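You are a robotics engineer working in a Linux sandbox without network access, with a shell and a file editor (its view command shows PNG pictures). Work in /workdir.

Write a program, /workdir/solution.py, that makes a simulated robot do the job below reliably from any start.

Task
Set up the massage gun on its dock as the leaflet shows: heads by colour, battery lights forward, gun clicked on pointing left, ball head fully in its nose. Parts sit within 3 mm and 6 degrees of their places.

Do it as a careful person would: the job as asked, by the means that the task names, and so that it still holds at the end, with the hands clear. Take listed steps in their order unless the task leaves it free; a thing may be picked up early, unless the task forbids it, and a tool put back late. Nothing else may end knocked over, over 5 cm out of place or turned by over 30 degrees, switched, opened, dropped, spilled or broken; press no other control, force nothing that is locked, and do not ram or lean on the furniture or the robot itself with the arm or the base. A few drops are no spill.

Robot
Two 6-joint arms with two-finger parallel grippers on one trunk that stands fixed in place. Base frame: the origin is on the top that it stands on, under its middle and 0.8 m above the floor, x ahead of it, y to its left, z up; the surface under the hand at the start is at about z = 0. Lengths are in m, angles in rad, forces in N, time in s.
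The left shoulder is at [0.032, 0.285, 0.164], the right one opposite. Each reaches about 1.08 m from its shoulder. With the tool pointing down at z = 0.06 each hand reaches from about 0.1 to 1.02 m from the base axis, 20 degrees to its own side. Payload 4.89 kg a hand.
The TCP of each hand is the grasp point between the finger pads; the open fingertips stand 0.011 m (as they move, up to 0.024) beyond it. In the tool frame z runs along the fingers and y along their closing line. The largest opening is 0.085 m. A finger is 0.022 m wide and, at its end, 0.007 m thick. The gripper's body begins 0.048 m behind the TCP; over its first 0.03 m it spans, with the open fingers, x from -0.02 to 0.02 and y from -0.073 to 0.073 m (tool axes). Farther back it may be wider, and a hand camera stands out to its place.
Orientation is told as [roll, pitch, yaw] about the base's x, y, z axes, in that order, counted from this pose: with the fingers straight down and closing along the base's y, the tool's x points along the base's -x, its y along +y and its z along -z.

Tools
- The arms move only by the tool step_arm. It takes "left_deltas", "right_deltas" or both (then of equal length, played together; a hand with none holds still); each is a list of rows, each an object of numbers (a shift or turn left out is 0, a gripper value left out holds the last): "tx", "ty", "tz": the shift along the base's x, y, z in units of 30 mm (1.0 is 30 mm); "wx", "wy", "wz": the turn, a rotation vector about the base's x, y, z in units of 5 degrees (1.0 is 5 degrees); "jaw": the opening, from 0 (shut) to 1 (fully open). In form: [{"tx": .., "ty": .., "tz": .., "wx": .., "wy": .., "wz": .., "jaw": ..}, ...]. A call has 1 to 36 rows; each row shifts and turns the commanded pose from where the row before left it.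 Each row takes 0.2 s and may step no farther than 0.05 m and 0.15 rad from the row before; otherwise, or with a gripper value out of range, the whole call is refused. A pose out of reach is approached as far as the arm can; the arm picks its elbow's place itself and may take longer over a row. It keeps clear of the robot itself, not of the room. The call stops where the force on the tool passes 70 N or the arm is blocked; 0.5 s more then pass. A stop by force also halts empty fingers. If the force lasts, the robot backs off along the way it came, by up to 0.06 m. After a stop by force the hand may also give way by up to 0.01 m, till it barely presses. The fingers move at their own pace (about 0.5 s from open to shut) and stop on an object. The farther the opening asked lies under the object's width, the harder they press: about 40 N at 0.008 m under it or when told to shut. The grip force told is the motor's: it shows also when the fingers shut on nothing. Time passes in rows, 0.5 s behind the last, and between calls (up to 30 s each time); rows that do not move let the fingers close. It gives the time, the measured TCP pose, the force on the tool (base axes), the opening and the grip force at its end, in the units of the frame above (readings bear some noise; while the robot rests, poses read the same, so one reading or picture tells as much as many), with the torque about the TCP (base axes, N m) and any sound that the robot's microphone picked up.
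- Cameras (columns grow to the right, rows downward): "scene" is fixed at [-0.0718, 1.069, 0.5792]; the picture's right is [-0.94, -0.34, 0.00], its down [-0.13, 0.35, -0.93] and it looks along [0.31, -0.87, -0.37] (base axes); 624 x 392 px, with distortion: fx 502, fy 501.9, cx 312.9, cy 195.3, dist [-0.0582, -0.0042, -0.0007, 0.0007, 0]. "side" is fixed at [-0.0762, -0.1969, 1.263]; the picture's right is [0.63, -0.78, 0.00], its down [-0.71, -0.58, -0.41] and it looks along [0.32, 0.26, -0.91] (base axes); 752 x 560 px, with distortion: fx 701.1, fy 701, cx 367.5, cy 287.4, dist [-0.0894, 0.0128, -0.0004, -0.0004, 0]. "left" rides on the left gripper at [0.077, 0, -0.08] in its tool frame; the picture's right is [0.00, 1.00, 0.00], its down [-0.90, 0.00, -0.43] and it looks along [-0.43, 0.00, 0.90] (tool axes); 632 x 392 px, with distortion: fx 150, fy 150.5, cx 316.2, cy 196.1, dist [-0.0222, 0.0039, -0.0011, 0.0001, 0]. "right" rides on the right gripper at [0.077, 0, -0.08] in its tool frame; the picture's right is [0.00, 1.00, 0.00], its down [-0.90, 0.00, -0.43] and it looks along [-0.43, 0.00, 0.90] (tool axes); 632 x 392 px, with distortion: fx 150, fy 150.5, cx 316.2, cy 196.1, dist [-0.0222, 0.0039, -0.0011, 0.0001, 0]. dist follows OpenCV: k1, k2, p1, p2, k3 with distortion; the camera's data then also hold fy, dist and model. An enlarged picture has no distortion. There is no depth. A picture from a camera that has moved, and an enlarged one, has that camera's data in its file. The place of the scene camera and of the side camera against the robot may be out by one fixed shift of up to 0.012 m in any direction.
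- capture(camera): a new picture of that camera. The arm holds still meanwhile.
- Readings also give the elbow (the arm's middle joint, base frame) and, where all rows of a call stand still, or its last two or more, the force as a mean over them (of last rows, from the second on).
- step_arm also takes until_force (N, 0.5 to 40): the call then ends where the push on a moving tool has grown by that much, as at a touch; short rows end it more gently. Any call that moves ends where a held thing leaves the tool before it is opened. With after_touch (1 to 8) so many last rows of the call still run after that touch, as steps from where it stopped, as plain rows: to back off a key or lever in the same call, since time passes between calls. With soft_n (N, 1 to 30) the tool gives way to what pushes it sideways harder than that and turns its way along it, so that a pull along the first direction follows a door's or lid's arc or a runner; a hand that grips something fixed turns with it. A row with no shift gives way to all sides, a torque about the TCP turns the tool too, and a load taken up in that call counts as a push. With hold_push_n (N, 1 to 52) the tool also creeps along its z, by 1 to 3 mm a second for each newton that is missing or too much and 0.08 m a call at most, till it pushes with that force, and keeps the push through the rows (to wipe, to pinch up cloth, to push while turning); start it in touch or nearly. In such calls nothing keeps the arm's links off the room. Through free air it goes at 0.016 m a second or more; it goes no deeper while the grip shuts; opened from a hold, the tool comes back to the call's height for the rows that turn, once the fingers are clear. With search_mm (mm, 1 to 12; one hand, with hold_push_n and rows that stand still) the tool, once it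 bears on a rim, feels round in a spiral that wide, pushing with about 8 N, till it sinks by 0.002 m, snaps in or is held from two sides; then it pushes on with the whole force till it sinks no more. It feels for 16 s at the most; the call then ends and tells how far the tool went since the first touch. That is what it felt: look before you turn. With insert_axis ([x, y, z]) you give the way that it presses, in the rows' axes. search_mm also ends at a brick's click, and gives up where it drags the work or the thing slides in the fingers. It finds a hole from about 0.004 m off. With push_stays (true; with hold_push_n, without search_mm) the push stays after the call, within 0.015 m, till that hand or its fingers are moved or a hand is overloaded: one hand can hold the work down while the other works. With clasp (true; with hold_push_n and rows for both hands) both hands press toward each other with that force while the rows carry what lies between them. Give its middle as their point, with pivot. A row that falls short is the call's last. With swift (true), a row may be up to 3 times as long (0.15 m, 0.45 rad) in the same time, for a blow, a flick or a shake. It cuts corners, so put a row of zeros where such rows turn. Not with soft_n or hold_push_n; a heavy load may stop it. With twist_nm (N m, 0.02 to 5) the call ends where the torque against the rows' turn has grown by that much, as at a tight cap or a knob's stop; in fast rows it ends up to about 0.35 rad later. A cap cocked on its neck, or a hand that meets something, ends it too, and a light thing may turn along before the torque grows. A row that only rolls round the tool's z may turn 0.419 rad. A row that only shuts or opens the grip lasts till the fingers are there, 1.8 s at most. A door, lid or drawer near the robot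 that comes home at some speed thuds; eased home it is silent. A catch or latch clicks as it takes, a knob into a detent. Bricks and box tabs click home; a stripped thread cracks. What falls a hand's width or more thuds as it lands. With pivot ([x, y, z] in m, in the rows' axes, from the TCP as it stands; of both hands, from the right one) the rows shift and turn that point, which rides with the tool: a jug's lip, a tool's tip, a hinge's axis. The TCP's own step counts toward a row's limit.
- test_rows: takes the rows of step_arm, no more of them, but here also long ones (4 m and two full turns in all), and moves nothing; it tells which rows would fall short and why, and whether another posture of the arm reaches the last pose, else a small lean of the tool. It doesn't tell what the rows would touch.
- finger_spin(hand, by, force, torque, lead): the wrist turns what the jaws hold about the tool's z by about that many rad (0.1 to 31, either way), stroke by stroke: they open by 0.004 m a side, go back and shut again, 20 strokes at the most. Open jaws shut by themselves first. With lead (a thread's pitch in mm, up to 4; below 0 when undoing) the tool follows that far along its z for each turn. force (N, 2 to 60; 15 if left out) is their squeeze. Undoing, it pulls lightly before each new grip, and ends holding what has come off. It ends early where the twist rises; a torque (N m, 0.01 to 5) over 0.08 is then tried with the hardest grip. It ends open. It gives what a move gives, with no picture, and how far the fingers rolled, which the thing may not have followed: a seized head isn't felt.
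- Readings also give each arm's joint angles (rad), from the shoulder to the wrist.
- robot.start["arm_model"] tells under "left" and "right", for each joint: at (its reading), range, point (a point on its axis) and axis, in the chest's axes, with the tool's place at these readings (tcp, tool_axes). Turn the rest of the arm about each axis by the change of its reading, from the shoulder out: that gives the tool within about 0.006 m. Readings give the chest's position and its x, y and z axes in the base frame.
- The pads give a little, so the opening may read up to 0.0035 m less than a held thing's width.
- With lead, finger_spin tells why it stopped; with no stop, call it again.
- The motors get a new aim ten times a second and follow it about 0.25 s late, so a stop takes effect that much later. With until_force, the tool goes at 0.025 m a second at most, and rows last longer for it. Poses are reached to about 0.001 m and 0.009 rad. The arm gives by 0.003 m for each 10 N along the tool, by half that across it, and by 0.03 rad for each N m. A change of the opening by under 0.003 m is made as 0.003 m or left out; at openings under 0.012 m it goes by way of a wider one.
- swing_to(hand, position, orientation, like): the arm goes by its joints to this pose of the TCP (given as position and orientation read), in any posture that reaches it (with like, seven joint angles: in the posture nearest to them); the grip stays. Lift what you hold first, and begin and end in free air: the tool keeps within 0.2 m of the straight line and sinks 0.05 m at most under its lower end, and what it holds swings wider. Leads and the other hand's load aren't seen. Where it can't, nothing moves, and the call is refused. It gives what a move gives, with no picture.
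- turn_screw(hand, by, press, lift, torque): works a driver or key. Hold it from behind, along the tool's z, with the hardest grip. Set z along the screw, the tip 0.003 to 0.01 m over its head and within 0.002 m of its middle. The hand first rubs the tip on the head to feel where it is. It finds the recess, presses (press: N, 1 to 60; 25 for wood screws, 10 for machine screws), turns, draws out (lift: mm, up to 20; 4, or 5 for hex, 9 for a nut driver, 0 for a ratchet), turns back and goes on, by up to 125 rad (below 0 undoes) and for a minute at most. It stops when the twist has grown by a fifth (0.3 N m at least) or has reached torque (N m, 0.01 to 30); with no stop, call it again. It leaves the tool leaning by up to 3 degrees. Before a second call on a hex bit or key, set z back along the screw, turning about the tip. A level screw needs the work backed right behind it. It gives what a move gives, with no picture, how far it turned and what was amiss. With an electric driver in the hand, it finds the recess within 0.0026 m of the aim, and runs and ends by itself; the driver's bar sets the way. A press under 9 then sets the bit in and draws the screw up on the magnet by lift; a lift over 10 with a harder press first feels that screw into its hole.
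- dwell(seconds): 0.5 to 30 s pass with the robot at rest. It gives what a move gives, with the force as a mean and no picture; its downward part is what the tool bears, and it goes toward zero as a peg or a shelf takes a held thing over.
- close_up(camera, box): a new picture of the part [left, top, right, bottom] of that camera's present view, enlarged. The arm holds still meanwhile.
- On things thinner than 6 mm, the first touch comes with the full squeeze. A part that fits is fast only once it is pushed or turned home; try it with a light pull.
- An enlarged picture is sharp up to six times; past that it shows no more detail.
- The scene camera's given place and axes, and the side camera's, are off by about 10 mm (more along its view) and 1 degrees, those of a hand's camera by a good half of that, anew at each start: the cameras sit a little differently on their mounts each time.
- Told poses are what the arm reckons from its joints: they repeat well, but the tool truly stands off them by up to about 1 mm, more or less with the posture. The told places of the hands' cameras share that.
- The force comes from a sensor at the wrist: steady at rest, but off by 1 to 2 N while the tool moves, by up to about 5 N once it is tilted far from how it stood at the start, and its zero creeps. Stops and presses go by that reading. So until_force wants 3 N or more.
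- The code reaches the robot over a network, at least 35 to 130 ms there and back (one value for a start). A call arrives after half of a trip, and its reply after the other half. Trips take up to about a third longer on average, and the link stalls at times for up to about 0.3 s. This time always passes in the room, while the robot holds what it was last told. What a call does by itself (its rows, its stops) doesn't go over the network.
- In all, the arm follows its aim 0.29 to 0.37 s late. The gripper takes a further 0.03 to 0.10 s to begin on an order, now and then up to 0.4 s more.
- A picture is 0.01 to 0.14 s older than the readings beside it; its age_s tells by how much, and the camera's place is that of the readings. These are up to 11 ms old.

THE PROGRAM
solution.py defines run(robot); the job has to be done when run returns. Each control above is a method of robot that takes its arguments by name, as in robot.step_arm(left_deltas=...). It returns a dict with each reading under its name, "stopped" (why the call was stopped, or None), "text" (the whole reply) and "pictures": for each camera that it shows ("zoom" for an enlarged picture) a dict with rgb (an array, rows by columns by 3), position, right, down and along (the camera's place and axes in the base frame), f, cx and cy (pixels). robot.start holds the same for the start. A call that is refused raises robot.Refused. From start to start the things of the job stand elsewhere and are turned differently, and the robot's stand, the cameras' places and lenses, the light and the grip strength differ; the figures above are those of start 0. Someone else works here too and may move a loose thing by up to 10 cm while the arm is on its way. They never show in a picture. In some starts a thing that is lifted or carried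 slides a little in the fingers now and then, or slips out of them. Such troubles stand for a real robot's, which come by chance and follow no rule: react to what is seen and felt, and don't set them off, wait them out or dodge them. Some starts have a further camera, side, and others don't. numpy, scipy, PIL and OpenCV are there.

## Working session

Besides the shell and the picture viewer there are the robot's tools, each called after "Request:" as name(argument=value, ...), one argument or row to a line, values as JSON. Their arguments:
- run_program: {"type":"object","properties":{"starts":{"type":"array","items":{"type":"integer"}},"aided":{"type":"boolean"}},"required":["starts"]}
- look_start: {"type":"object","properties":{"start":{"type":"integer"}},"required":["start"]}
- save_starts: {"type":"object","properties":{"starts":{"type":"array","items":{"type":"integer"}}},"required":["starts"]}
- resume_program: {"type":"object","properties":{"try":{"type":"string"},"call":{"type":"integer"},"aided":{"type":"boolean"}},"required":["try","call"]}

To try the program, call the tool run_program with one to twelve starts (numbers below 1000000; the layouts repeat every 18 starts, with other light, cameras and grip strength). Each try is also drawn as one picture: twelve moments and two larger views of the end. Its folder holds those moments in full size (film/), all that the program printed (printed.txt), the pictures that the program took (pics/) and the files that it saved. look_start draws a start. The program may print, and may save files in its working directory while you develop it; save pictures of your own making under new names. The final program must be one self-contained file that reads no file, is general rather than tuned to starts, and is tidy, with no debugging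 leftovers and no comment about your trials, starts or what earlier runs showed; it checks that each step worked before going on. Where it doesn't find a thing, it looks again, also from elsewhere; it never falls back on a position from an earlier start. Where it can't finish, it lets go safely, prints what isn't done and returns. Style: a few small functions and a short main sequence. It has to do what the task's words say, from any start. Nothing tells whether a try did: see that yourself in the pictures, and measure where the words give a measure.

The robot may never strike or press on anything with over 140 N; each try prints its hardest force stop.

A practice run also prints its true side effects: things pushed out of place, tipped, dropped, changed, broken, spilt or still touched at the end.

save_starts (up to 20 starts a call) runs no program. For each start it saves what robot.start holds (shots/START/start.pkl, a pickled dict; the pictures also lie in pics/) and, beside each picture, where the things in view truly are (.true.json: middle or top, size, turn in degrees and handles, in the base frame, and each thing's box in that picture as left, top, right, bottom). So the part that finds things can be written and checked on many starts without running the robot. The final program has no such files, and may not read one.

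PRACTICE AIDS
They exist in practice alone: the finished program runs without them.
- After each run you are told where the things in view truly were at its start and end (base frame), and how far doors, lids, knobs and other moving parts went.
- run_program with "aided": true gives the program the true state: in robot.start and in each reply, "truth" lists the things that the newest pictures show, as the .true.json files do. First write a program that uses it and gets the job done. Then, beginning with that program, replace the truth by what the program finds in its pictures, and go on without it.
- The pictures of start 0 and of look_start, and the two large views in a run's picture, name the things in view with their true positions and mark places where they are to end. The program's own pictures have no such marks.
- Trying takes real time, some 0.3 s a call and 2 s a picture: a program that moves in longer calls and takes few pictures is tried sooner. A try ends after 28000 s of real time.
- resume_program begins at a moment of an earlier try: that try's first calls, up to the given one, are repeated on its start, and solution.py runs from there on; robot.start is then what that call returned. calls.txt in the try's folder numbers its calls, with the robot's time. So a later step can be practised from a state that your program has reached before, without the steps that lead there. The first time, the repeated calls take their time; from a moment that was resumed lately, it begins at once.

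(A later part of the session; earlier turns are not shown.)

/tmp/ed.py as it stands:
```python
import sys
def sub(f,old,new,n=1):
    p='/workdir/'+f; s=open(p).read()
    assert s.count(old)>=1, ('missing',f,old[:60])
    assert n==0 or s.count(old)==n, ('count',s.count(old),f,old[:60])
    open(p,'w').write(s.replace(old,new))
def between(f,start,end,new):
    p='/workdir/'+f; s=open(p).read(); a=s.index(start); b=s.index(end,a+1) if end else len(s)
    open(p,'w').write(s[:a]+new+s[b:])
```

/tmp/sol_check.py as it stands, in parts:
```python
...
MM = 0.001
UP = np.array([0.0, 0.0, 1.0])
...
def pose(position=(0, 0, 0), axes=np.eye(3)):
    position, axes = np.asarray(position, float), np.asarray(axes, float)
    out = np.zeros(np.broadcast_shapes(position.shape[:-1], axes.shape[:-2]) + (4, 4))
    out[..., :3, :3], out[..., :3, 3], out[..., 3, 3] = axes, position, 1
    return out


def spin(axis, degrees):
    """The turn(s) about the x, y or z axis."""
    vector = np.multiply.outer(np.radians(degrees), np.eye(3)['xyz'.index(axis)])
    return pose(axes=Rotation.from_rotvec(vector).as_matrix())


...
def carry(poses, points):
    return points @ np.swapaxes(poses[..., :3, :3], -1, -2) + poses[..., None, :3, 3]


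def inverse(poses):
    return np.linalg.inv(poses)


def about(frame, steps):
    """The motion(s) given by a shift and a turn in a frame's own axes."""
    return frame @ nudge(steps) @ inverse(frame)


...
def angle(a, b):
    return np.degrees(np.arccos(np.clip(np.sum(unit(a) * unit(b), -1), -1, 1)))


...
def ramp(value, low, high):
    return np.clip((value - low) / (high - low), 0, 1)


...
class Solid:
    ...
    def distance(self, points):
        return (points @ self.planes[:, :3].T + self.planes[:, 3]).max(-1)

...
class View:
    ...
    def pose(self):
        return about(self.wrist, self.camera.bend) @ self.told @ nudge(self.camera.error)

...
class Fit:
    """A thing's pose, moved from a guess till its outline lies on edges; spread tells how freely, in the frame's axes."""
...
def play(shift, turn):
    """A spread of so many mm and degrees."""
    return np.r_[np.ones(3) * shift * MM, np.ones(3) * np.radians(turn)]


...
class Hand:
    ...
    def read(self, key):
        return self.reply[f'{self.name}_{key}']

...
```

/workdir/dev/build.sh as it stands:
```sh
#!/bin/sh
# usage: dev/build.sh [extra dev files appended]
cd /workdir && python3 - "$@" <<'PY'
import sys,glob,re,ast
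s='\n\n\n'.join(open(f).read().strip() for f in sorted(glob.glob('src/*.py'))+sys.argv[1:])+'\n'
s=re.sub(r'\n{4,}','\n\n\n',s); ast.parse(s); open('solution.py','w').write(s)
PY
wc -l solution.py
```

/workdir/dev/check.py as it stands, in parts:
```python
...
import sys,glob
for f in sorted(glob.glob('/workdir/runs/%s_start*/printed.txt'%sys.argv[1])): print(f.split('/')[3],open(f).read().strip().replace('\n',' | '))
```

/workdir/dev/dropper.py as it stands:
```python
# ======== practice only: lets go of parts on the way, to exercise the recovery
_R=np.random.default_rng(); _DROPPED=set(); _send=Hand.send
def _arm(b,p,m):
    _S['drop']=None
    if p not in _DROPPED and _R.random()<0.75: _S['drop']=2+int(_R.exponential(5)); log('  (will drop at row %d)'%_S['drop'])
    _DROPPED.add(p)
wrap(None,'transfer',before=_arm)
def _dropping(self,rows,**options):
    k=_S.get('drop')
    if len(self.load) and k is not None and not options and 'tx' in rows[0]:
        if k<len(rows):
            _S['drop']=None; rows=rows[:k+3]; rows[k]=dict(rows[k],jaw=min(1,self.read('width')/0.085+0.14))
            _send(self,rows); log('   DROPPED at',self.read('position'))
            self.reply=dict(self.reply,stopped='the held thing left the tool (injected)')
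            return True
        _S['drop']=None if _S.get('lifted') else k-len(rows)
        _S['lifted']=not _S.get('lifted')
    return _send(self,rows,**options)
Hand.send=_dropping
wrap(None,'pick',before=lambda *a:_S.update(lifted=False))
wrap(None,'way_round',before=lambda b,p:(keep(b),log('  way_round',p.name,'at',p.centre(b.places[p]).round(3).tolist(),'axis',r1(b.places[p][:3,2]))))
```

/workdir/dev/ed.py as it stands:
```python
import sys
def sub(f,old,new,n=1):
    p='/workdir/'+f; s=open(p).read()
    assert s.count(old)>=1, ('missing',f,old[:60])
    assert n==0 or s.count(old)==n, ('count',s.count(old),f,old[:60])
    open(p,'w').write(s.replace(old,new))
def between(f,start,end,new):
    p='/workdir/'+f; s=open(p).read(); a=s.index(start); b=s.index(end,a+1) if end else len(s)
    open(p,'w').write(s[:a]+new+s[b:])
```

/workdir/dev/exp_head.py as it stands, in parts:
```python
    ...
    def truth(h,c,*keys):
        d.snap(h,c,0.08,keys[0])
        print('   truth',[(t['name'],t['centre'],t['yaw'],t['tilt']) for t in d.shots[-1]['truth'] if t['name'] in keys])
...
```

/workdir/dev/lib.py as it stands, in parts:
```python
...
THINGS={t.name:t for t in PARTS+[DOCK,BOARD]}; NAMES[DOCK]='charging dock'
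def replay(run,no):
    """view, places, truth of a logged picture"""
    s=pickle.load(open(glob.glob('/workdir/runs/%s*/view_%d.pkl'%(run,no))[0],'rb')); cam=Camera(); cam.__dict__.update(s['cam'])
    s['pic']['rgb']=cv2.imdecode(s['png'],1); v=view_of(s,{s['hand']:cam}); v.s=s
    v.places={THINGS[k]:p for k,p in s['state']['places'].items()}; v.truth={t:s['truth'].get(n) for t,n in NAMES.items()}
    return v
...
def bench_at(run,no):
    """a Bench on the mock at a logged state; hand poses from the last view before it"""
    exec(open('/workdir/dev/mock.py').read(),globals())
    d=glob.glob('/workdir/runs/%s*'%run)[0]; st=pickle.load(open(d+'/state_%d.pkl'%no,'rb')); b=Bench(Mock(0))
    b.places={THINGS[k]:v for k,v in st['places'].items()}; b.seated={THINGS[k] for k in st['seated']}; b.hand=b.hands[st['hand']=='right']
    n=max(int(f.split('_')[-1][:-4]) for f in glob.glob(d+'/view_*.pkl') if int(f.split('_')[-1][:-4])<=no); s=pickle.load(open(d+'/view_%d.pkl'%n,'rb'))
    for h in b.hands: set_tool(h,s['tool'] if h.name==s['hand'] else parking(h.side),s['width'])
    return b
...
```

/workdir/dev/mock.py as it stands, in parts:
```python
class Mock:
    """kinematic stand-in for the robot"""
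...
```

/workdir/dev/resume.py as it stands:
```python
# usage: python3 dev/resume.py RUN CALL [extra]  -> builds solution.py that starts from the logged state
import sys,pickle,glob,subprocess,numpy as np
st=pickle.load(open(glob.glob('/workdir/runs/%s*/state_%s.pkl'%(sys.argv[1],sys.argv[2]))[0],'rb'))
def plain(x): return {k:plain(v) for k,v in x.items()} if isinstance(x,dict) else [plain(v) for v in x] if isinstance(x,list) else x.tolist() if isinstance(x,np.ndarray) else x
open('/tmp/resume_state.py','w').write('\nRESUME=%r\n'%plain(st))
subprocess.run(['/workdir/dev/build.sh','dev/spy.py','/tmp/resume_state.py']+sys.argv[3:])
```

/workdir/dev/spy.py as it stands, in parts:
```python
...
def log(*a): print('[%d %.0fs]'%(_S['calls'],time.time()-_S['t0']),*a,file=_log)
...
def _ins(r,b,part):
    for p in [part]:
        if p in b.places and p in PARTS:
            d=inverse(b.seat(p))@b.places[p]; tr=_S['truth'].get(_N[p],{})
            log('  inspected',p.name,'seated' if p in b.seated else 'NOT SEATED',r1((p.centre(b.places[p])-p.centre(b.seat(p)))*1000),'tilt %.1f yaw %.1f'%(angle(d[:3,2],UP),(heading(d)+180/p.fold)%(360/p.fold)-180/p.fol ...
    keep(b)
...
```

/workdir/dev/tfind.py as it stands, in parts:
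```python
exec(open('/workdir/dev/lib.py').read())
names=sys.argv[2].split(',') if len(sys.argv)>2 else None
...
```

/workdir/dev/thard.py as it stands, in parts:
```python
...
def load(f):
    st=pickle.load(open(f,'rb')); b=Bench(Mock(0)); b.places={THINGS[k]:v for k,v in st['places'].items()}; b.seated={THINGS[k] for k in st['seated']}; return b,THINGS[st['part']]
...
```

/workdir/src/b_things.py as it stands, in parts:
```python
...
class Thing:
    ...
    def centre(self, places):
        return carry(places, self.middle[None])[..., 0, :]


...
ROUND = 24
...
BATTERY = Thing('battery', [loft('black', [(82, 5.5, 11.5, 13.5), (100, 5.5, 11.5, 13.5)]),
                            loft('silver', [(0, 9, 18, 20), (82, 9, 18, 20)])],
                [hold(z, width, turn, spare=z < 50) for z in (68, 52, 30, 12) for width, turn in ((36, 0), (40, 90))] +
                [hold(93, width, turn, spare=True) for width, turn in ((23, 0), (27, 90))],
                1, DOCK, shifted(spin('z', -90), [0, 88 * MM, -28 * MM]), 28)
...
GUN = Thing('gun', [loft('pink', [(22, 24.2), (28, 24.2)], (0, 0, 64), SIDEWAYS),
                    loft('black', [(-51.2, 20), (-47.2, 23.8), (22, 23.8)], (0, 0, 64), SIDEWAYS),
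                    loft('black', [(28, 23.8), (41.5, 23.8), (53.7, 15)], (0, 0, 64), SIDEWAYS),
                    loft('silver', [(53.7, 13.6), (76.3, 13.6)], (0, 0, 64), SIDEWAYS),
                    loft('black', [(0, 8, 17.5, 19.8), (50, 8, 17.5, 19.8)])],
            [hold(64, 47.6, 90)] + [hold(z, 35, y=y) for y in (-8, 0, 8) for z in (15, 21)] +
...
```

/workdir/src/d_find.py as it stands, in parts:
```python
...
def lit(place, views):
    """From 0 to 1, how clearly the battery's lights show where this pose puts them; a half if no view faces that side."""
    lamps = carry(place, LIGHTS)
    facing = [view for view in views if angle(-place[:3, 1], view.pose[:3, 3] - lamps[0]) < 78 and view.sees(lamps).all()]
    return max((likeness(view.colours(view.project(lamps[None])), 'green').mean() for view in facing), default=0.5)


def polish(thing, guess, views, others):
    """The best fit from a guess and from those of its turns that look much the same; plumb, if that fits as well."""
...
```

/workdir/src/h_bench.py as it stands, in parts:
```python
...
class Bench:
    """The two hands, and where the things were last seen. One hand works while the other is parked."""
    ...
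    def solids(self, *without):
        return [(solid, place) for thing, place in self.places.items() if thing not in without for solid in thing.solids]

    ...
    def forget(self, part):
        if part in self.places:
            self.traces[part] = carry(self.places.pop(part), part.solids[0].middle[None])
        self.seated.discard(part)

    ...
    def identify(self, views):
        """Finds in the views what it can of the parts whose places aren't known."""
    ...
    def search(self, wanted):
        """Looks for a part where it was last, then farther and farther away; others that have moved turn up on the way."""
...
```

View /workdir/view/g.png

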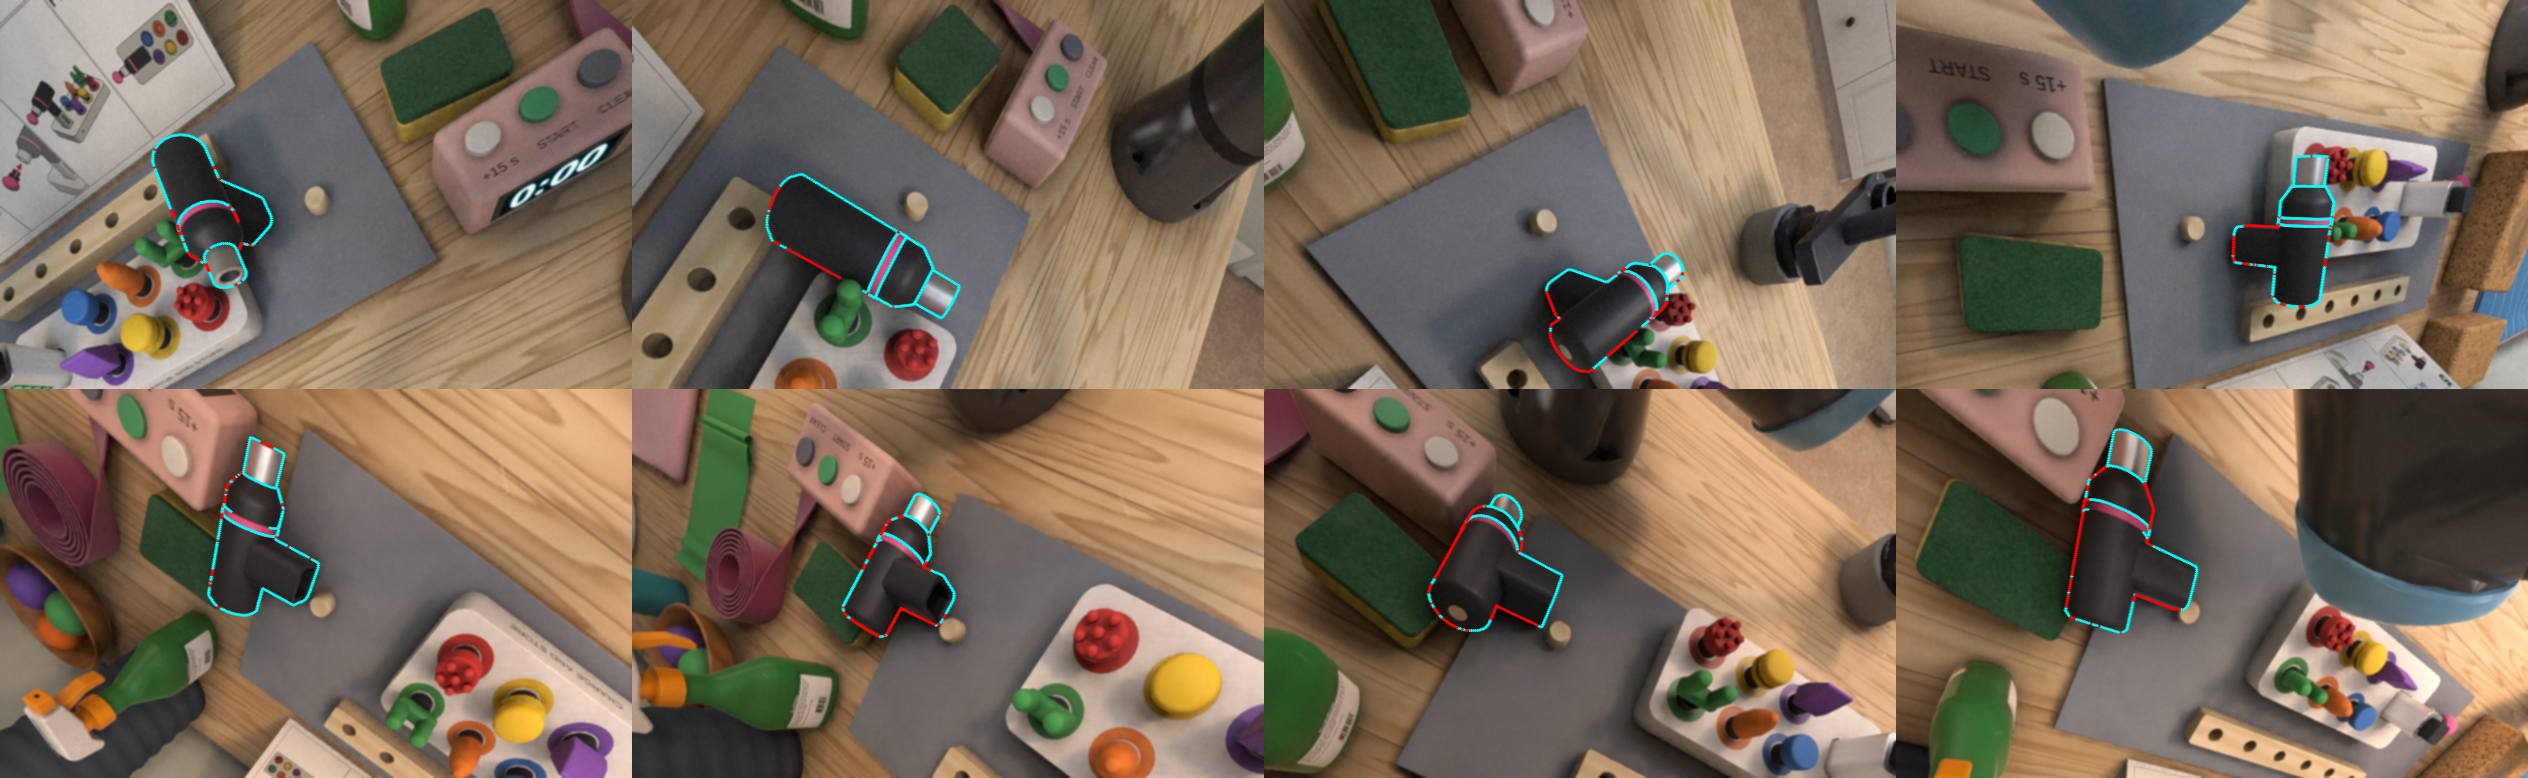

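```bash
cd /workdir; python3 - <<'E'
exec(open('/workdir/dev/ed.py').read())
between('src/d_find.py',"def polish(","    if angle(fit.place[:3, 2], UP) > 8:",'''def polish(thing, guess, views, others):
    """The best fit from a guess and from those of its turns that look much the same; plumb, if that fits as well."""
    def credit(fit):
        sunk = -min(solid.distance(carry(inverse(place) @ fit.place, thing.corners)).min() for solid, place in others)
        return fit.merit - 0.2 * ramp(sunk, 4 * MM, 20 * MM) + (lit(fit.place, views) if thing is BATTERY else 0)

    first = Fit(thing, guess, views, others, play(10, 20))
    turns = spin('z', {ROUND: [0], 5: [24, 48], 2: [90], 1: [90, 180, 270]}[thing.fold])
    if thing is GUN:
        turns = about(pose(GUN.solids[0].middle), np.outer([-0.7, -0.3, 0.3, 0.7], np.eye(6)[3]))
    twins = [Fit(thing, first.place @ turn, views, others, play(10, 20)) for turn in turns if thing.fold != ROUND]
    fit = max([first] + twins, key=lambda fit: credit(fit) + 0.02 * (thing is GUN and fit is first))
''')
E
cat dev/tfind.py; (time python3 dev/tfind.py 016 > /tmp/tf.txt 2>&1 &) ; cat > /tmp/d.py <<'E'
exec(open('/workdir/dev/lib.py').read())
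for run,nos in (('031_start442',range(284,294)),('031_start435',range(330,339))):
    V=[replay(run,n) for n in nos if glob.glob('/workdir/runs/%s/view_%d.pkl'%(run,n))]
    st=pickle.load(open('/workdir/runs/%s/state_%d.pkl'%(run,nos[-1]),'rb')); places={THINGS[k]:v for k,v in st['places'].items()}
    exec(open('/workdir/dev/mock.py').read()); b=Bench(Mock(0)); b.places=places; b.forget(GUN); b.traces={}; tr=V[-1].truth[GUN]; t=time.time()
    b.identify(V); P=b.places[GUN]; print(tr['tilt'],angle(P[:3,2],UP),((GUN.centre(P)-tr['centre'])*1000).round(1),time.time()-t)
E
python3 /tmp/d.py; sleep 400; cat /tmp/tf.txt | cut -c1-220 | tail -40
```

```text
exec(open('/workdir/dev/lib.py').read())
names=sys.argv[2].split(',') if len(sys.argv)>2 else None
for f in sorted(glob.glob('/workdir/runs/%s*/survey.pkl'%sys.argv[1])):
    D,V,dock,board=load_survey(f); print(f[14:26],len(V))
    pts,others=search_points(dock,board); res={}
    for th in PARTS:
        if names and th.name.split()[0] not in names: continue
        t=time.time(); fit=find(th,V[1:],pts,others,[]); tr=D['truth'].get(NAMES[th])
        if fit is None: print('  ',th.name,'NONE'); continue
        c=th.centre(fit.place); res[th]=fit.place; others=others+[(s,fit.place) for s in th.solids]
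        dy=(heading(fit.place)-tr['yaw']+180/th.fold)%(360/th.fold)-180/th.fold
        print('  %-13s'%th.name,((c-tr['centre'])*1000).round(1),'tilt %.1f/%d'%(angle(fit.place[:3,2],UP),tr['tilt']),'dyaw %.1f'%dy,'share %.2f merit %.2f'%(fit.share,fit.merit),'%.1fs'%(time.time()-t),'lit %.2f'%lit(fit.place,V) if th is BATTERY else '')
    if not names: pickle.dump({k.name:v for k,v in res.items()},open(f.replace('survey','found'),'wb'))
22 22.396071448079233 [-2.3  1.2 -0.1] 3.3284971714019775
88 85.33994289782267 [-0.1 -0.4 -1.7] 3.7118148803710938
016_start192 23
  fork head     [-0.8  0.6 -0.5] tilt 0.0/0 dyaw 0.7 share 0.79 merit 0.75 1.8s 
  bullet head   [-0.5 -0.6 -0.7] tilt 0.0/0 dyaw 2.9 share 0.93 merit 0.85 1.2s 
  flat head     [-0.6  0.4 -1. ] tilt 0.0/0 dyaw -6.4 share 0.87 merit 0.81 1.0s 
  spiked head   [-0.6  0.5 -1.4] tilt 0.0/0 dyaw 0.8 share 0.76 merit 0.73 4.1s 
  cushion head  [-0.4  0.3 -0.7] tilt 0.0/0 dyaw 4.5 share 0.88 merit 0.82 1.3s 
  wedge head    [-0.7  0.6 -0.3] tilt 0.0/0 dyaw -0.6 share 0.71 merit 0.66 1.6s 
  battery       [-0.4  0.3 -0.3] tilt 0.0/0 dyaw 0.9 share 0.86 merit 0.81 2.5s lit 0.50
  gun           [-0.  -0.1 -0.1] tilt 86.1/86 dyaw 0.8 share 0.69 merit 0.67 3.9s 
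  ball head     [-0.7  0.  -0. ] tilt 89.9/90 dyaw 0.3 share 0.83 merit 0.79 1.3s 
016_start193 23
  fork head     [-0.4  1.2 -0.4] tilt 0.0/0 dyaw -0.3 share 0.82 merit 0.77 1.8s 
  bullet head   [-0.7  0.1 -0.4] tilt 0.0/0 dyaw -5.3 share 0.85 merit 0.80 1.3s 
  flat head     [-0.6  0.7 -0.3] tilt 0.0/0 dyaw -0.8 share 0.90 merit 0.84 1.2s 
  spiked head   [-0.7  0.2 -1.1] tilt 0.0/0 dyaw 0.8 share 0.74 merit 0.72 4.1s 
  cushion head  [-0.5  0.7 -0.4] tilt 0.0/0 dyaw -0.7 share 0.91 merit 0.84 1.2s 
  wedge head    [-0.7  0.7 -0.3] tilt 0.0/0 dyaw -0.3 share 0.75 merit 0.70 1.6s 
  battery       [-0.6  0.1 -0.2] tilt 0.0/0 dyaw -0.8 share 0.83 merit 0.81 3.0s lit 1.00
  gun           [-0.2  2.1 -0.5] tilt 86.1/86 dyaw -0.2 share 0.73 merit 0.71 3.8s 
  ball head     [-0.3  0.3  0.1] tilt 89.5/90 dyaw 0.2 share 0.86 merit 0.81 1.3s 
016_start196 23
  fork head     [ 0.7 -0.1 -1. ] tilt 0.0/0 dyaw 0.3 share 0.83 merit 0.78 1.7s 
  bullet head   [ 0.2 -0.5 -0.6] tilt 0.0/0 dyaw 4.5 share 0.92 merit 0.84 1.2s 
  flat head     [ 0.5  0.3 -0.5] tilt 0.0/0 dyaw -4.3 share 0.90 merit 0.83 1.1s 
  spiked head   [ 0.4  0.3 -1.1] tilt 0.0/0 dyaw 0.5 share 0.80 merit 0.77 4.1s 
  cushion head  [ 0.7  0.3 -0.4] tilt 0.0/0 dyaw 0.0 share 0.91 merit 0.85 1.2s 
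  wedge head    [ 0.1 -0.  -0.4] tilt 0.0/0 dyaw 0.8 share 0.72 merit 0.68 1.7s 
  battery       [ 0.1 -0.1 -0.1] tilt 0.0/0 dyaw 1.0 share 0.86 merit 0.83 2.9s lit 0.96
  gun           [ 0.1 -1.8 -0.9] tilt 86.7/86 dyaw 0.2 share 0.68 merit 0.66 3.5s 
  ball head     [ 0.1 -0.3 -0.1] tilt 89.6/90 dyaw 0.3 share 0.80 merit 0.76 1.3s 
016_start197 23
  fork head     [-0.4  1.4 -0.6] tilt 0.0/0 dyaw 0.1 share 0.84 merit 0.80 2.6s 
  bullet head   [ 0.2  0.1 -0.5] tilt 0.0/0 dyaw -5.1 share 0.89 merit 0.84 1.3s 
  flat head     [-0.2  0.6 -0.4] tilt 0.0/0 dyaw -3.4 share 0.90 merit 0.83 1.2s 
  spiked head   [-0.   0.7 -0.9] tilt 0.0/0 dyaw -0.1 share 0.80 merit 0.77 4.1s 
  cushion head  [-0.2  0.6 -0.5] tilt 0.0/0 dyaw -5.2 share 0.95 merit 0.89 1.2s 
  wedge head    [-0.1  0.3 -0.1] tilt 0.0/0 dyaw 0.1 share 0.73 merit 0.69 1.7s 
  battery       [ 0.1  0.2 -0. ] tilt 0.0/0 dyaw -1.4 share 0.83 merit 0.80 2.8s lit 0.98
  gun           [ 0.7  0.3 -0.8] tilt 86.0/86 dyaw 0.0 share 0.74 merit 0.72 3.5s 
  ball head     [0.1 0.5 0.1] tilt 89.6/90 dyaw 0.2 share 0.91 merit 0.86 1.3s 
real	2m18.751s
user	2m51.079s
sys	0m0.304s
```

```bash
cd /workdir; ls runs/031_start432/state_*.pkl | sed 's/.*state_//;s/.pkl//' | sort -n | tail -4; tail -3 runs/031_start432/calls.txt; N=$(ls runs/031_start432/state_*.pkl | sed 's/.*state_//;s/.pkl//' | sort -n | tail -1); python3 dev/resume.py 031_start432 $N
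```

```text
313
334
355
362
367 924.9 s step_arm
368 925.0 s close_up
369 930.8 s step_arm
1477 solution.py
```

Request:
resume_program(
  try="031_start432",
  call=362,
  aided=true,
)

```text
start 432: the program ran to its end; ended at 1456 s after 227 calls; force stops 0; side effects: none; picture: runs/032_start432/film.png
truly, at the start (base frame, m): flat massage head middle [0.395, 0.022, 0.037], turned -90.0 degrees; bullet massage head middle [0.395, 0.188, 0.047], turned -90.0 degrees; fork massage head middle [0.395, -0.088, 0.047], turned -90.0 degrees; wedge massage head middle [0.395, 0.132, 0.046], turned -90.0 degrees; cushion massage head middle [0.395, -0.033, 0.041], turned -90.0 degrees; spiked massage head middle [0.395, 0.077, 0.041], turned -90.0 degrees; battery pack middle [0.34, 0.255, 0.059], turned 38.0 degrees; ball massage head middle [0.25, 0.281, 0.029], turned -90.0 degrees; massage gun middle [0.278, -0.182, 0.053], turned 0.0 degrees; mat spray trigger middle [0.41, -0.319, 0.18], turned to -0.0 degrees (shut 0.0, open 20.0); foam roller middle [0.58, -0.36, 0.165], turned 0.0 degrees; mat spray middle [0.44, -0.315, 0.112], turned 8.0 degrees; massage gun leaflet middle [0.568, 0.05, 0.133], turned -90.0 degrees; yoga block middle [0.572, 0.488, 0.038], turned 84.0 degrees; sponge middle [0.325, -0.325, 0.016]; massage gun work board middle [0.32, 0.05, 0.016], turned -90.0 degrees
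truly, at the end (base frame, m): flat massage head middle [0.295, 0.062, 0.049], turned -92.0 degrees; bullet massage head middle [0.294, 0.005, 0.059], turned -95.0 degrees; fork massage head middle [0.294, -0.052, 0.059], turned -90.0 degrees; wedge massage head middle [0.237, 0.062, 0.058], turned -90.0 degrees; cushion massage head middle [0.236, 0.004, 0.053], turned 73.0 degrees; spiked massage head middle [0.236, -0.052, 0.053], turned -90.0 degrees; battery pack middle [0.266, 0.138, 0.065], turned -90.0 degrees; ball massage head middle [0.265, 0.229, 0.159], turned 123.0 degrees; massage gun middle [0.266, 0.15, 0.141], turned -90.0 degrees; massage ball middle [0.532, -0.572, 0.038], turned 0.0 degrees; foam roller middle [0.58, -0.36, 0.165], turned 0.0 degrees; mat spray trigger middle [0.41, -0.319, 0.18], turned to -0.0 degrees (shut 0.0, open 20.0); massage ball middle [0.532, -0.508, 0.038], turned 0.0 degrees; massage ball middle [0.587, -0.54, 0.038], turned 0.0 degrees; ball bowl middle [0.55, -0.54, 0.028], turned 0.0 degrees; yoga block middle [0.572, 0.488, 0.038], turned 84.0 degrees
truly, parts that move: mat spray trigger turns from 0 (shut) to 20 (open) degrees: -0 at the start, -0 to -0 on the way, -0 at the end; add key slides from 0 (shut) to 2 (open) mm: -0 at the start, -0 to -0 on the way, -0 at the end; start key slides from 0 (shut) to 2 (open) mm: -0 at the start, -0 to -0 on the way, -0 at the end; clear key slides from 0 (shut) to 2 (open) mm: -0 at the start, -0 to -0 on the way, -0 at the end
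The massage gun is set up.
```

```bash
cd /workdir; grep -E "MOVE|find |feel|TROUBLE|way_round|reply|inspected" runs/032_start432/log.txt | cut -c1-190
```

```text
[0 868s] == MOVE spiked head left cost 7.6 w 0 lean 0/0 from [0.349, 0.018, 0.022] to [0.35, -0.132, 0.022] cam [-1.0, -0.0, 0.0]
[6 886s]   feel short 0.6 off [0.2, -0.5, -0.2] F [0.2, -0.3, -0.4]
[7 900s]   feel short 42.5 off [-1.0, 42.5, -0.5] F [0.1, -0.4, -0.6]
[16 935s]   find spiked head 4 merit 0.47 err [1.4, -0.1, 0.3] tilt 85.3/76 dyaw -20.5 at [0.348, -0.077, 0.023]
[24 967s]   find spiked head 4 merit 0.59 err [-0.6, 0.5, -1.1] tilt 75.9/76 dyaw -29.4 at [0.346, -0.076, 0.022]
[24 978s] == MOVE spiked head right cost 9.0 w 0 lean 0/0 from [0.346, -0.076, 0.022] to [0.347, -0.136, 0.022] cam [-1.0, -0.0, 0.0]
[31 1009s]   feel short 0.7 off [-0.0, 0.7, -0.2] F [0.3, 0.5, 0.4]
[32 1016s]   feel short 16.2 off [-0.0, 16.2, 0.7] F [0.5, 0.2, 0.2]
[41 1044s]   find spiked head 4 merit 0.73 err [0.2, 1.7, -0.9] tilt 76.0/76 dyaw 11.3 at [0.357, -0.099, 0.022]
[41 1053s] == MOVE spiked head left cost 10.2 w 0 lean 0/0 from [0.357, -0.099, 0.022] to [0.357, -0.144, 0.022] cam [-1.0, -0.0, 0.0]
[48 1082s]   feel short 0.7 off [0.2, -0.3, -0.5] F [-0.2, 0.1, -0.1]
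[49 1087s]   feel short 0.8 off [0.3, -0.2, 0.7] F [0.3, 0.5, 1.0]
[59 1133s]   find spiked head 4 merit 0.31 err [5.6, -2.1, 0.1] tilt 84.2/76 dyaw 4.6 at [0.359, -0.127, 0.023]
[67 1179s]   find spiked head 4 merit 0.64 err [0.3, 1.7, -1.2] tilt 75.9/76 dyaw -20.2 at [0.353, -0.123, 0.022]
[67 1181s] == MOVE spiked head left cost 23.7 w 32 lean 21/12 from [0.353, -0.123, 0.022] to [0.389, 0.292, 0.025] cam [0.5, 0.9, -0.0]
[74 1202s]   feel short 0.9 off [-0.6, 0.7, 0.1] F [-0.4, -0.9, 1.1]
[80 1231s]   feel short 4.1 off [0.1, -0.3, 4.1] F [0.6, -0.2, 0.3]
[90 1254s]   find spiked head 4 merit 0.74 err [-1.0, 0.5, -0.7] tilt 76.0/76 dyaw 32.9 at [0.391, 0.296, 0.022]
[90 1254s] == MOVE spiked head left cost 8.7 w 32 lean 46/30 from [0.391, 0.296, 0.022] to [0.235, -0.052, 0.052] cam [-0.3, 0.8, -0.5]
[96 1266s]   feel short 0.7 off [0.3, 0.5, -0.4] F [0.3, -0.6, -1.5]
[103 1301s]   feel short 3.2 off [0.1, -0.4, 3.2] F [1.4, -1.5, 0.9]
[109 1314s]   inspected spiked head seated [-0.6, 0.5, -0.6] tilt 0.0 yaw 0.1 | true [0.235, -0.052, 0.053] -90.0 0 
[109 1326s] == MOVE battery left cost 3.6 w 0 lean 0/0 from [0.353, 0.172, 0.028] to [0.353, 0.292, 0.028] cam [-1.0, -0.0, -0.0]
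[116 1346s]   feel short 0.5 off [-0.3, 0.5, 0.2] F [0.1, -0.3, 0.5]
[117 1362s]   feel short 1.1 off [0.3, -0.9, 0.4] F [0.2, -1.6, 0.7]
[126 1388s]   find battery 4 merit 0.81 err [-0.3, 0.5, -1.0] tilt 89.6/90 dyaw 0.1 at [0.351, 0.283, 0.028]
[126 1388s] == MOVE battery right cost 9.1 w 36 lean 30/60 from [0.351, 0.283, 0.028] to [0.264, 0.138, 0.065] cam [0.5, 0.0, -0.9]
[135 1411s]   feel short 0.8 off [0.2, 0.7, -0.3] F [-0.9, -0.2, 0.6]
[143 1464s]   feel short 4.3 off [-0.7, -0.4, 4.2] F [-0.1, 0.7, 1.1]
[149 1482s]   inspected battery seated [0.3, -0.4, -0.3] tilt 0.0 yaw 0.3 | true [0.265, 0.137, 0.065] -90.0 0 
[149 1483s] == MOVE gun right cost 1.3 w 48 lean 0/0 from [0.341, -0.188, 0.053] to [0.265, 0.152, 0.141] cam [-0.0, 1.0, 0.0]
[157 1495s]   feel short 0.5 off [-0.2, -0.4, -0.3] F [0.6, 1.1, 0.2]
[166 1524s]   feel short 5.3 off [-0.0, -0.3, 5.2] F [0.8, 1.1, -1.9]
[173 1547s]   inspected gun seated [0.2, -0.1, 1.1] tilt 0.0 yaw 0.3 | true [0.265, 0.15, 0.142] -90.0 0 
[176 1559s]   feel short 6.4 off [0.6, 0.4, 6.3] F [0.0, -0.2, 1.0]
[180 1575s]    reply left None snap F [-2.3, 1.7, 26.2] at [0.2654, 0.1377, 0.2081] w 0.0
[187 1592s]   inspected gun seated [0.1, -0.2, 0.3] tilt 0.0 yaw 0.3 | true [0.265, 0.149, 0.141] -90.0 0 
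[187 1593s] == MOVE ball head left cost 5.3 w 36 lean 21/21 from [0.249, 0.282, 0.029] to [0.264, 0.228, 0.161] cam [0.1, -1.0, 0.2]
[195 1604s]   feel short 1.3 off [-0.7, 0.2, 1.0] F [-0.2, -0.1, 0.8]
[205 1624s]   feel short 17.1 off [-0.3, 17.1, -0.1] F [-0.3, -0.2, 0.3]
[213 1642s]   feel short 1.4 off [0.3, 1.3, -0.2] F [-0.2, 0.6, 1.5]
[214 1645s]   feel short 0.7 off [0.3, 0.0, 0.6] F [-0.5, 1.4, 2.7]
[220 1665s]   inspected ball head seated [-0.1, 0.9, -1.0] tilt 3.9 yaw -1.2 | true [0.265, 0.229, 0.159] 123.0 94 [0.8, -0.5, 0.6]
```

```bash
cd /workdir; dev/build.sh dev/spy.py dev/dropper.py; cat > dev/drops.py <<'E'
# summary of injected drops: python3 dev/drops.py RUN [starts]
import sys,glob,re
for d in sorted(glob.glob('/workdir/runs/%s_start*'%sys.argv[1])):
    if sys.argv[2:] and d.split('start')[-1] not in sys.argv[2:]: continue
    L=open(d+'/log.txt').read().splitlines(); print('##',d[14:],open(d+'/printed.txt').read().splitlines()[-1]); cur=None; out=[]
    for l in L:
        no=l[1:].split()[0]
        if m:=re.search(r'== MOVE (\w+)( head)? (\w)\w+ cost (\S+) w (\d+) lean (\S+) from (\[.*?\]) to (\[.*?\])',l):
            if m[1]!=cur: out.append('  %s:'%m[1]); cur=m[1]
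            to=eval(m[8]); fr=eval(m[7]); out[-1]+=' [%s]%s%s(%d,%d,%d)'%(no,'SHOVE' if m[5]=='0' else 'w'+m[5],m[3],*[round(v*1000) for v in fr])
        elif 'DROPPED' in l: out[-1]+=' DROP'
        elif 'TROUBLE' in l and 'injected' not in l and out: out[-1]+=' !'+l.split(' : ')[1][:46].replace('the ','')+'!'
        elif m:=re.search(r'find (\w+).* merit (\S+) err (\[.*?\])',l):
            if out and (float(m[2])<=0.5 or max(map(abs,eval(m[3])))>4): out[-1]+=' ?%s %s e%d'%(m[1],m[2],max(map(abs,eval(m[3]))))
        elif 'NOT SEATED' in l: out[-1]+=' NOTSEATED'
        elif 'Traceback' in l: out.append('TRACEBACK')
    for o in out:
        if o.count('[')>2 or '!' in o or '?' in o or 'NOT' in o or 'TRACE' in o: print(o[:900])
    print('  drops',sum('DROPPED' in l for l in L))
E
python3 dev/drops.py 031 435
```

```text
1497 solution.py
## 031_start435 The massage gun is set up.
  wedge: [228]w32r(438,11,42) DROP [249]w23r(444,-21,25) [276]w23l(342,107,25)
  gun: [316]w48r(278,-332,53) DROP [338]w35r(267,-396,33) [365]w35l(389,141,32)
  drops 6
```

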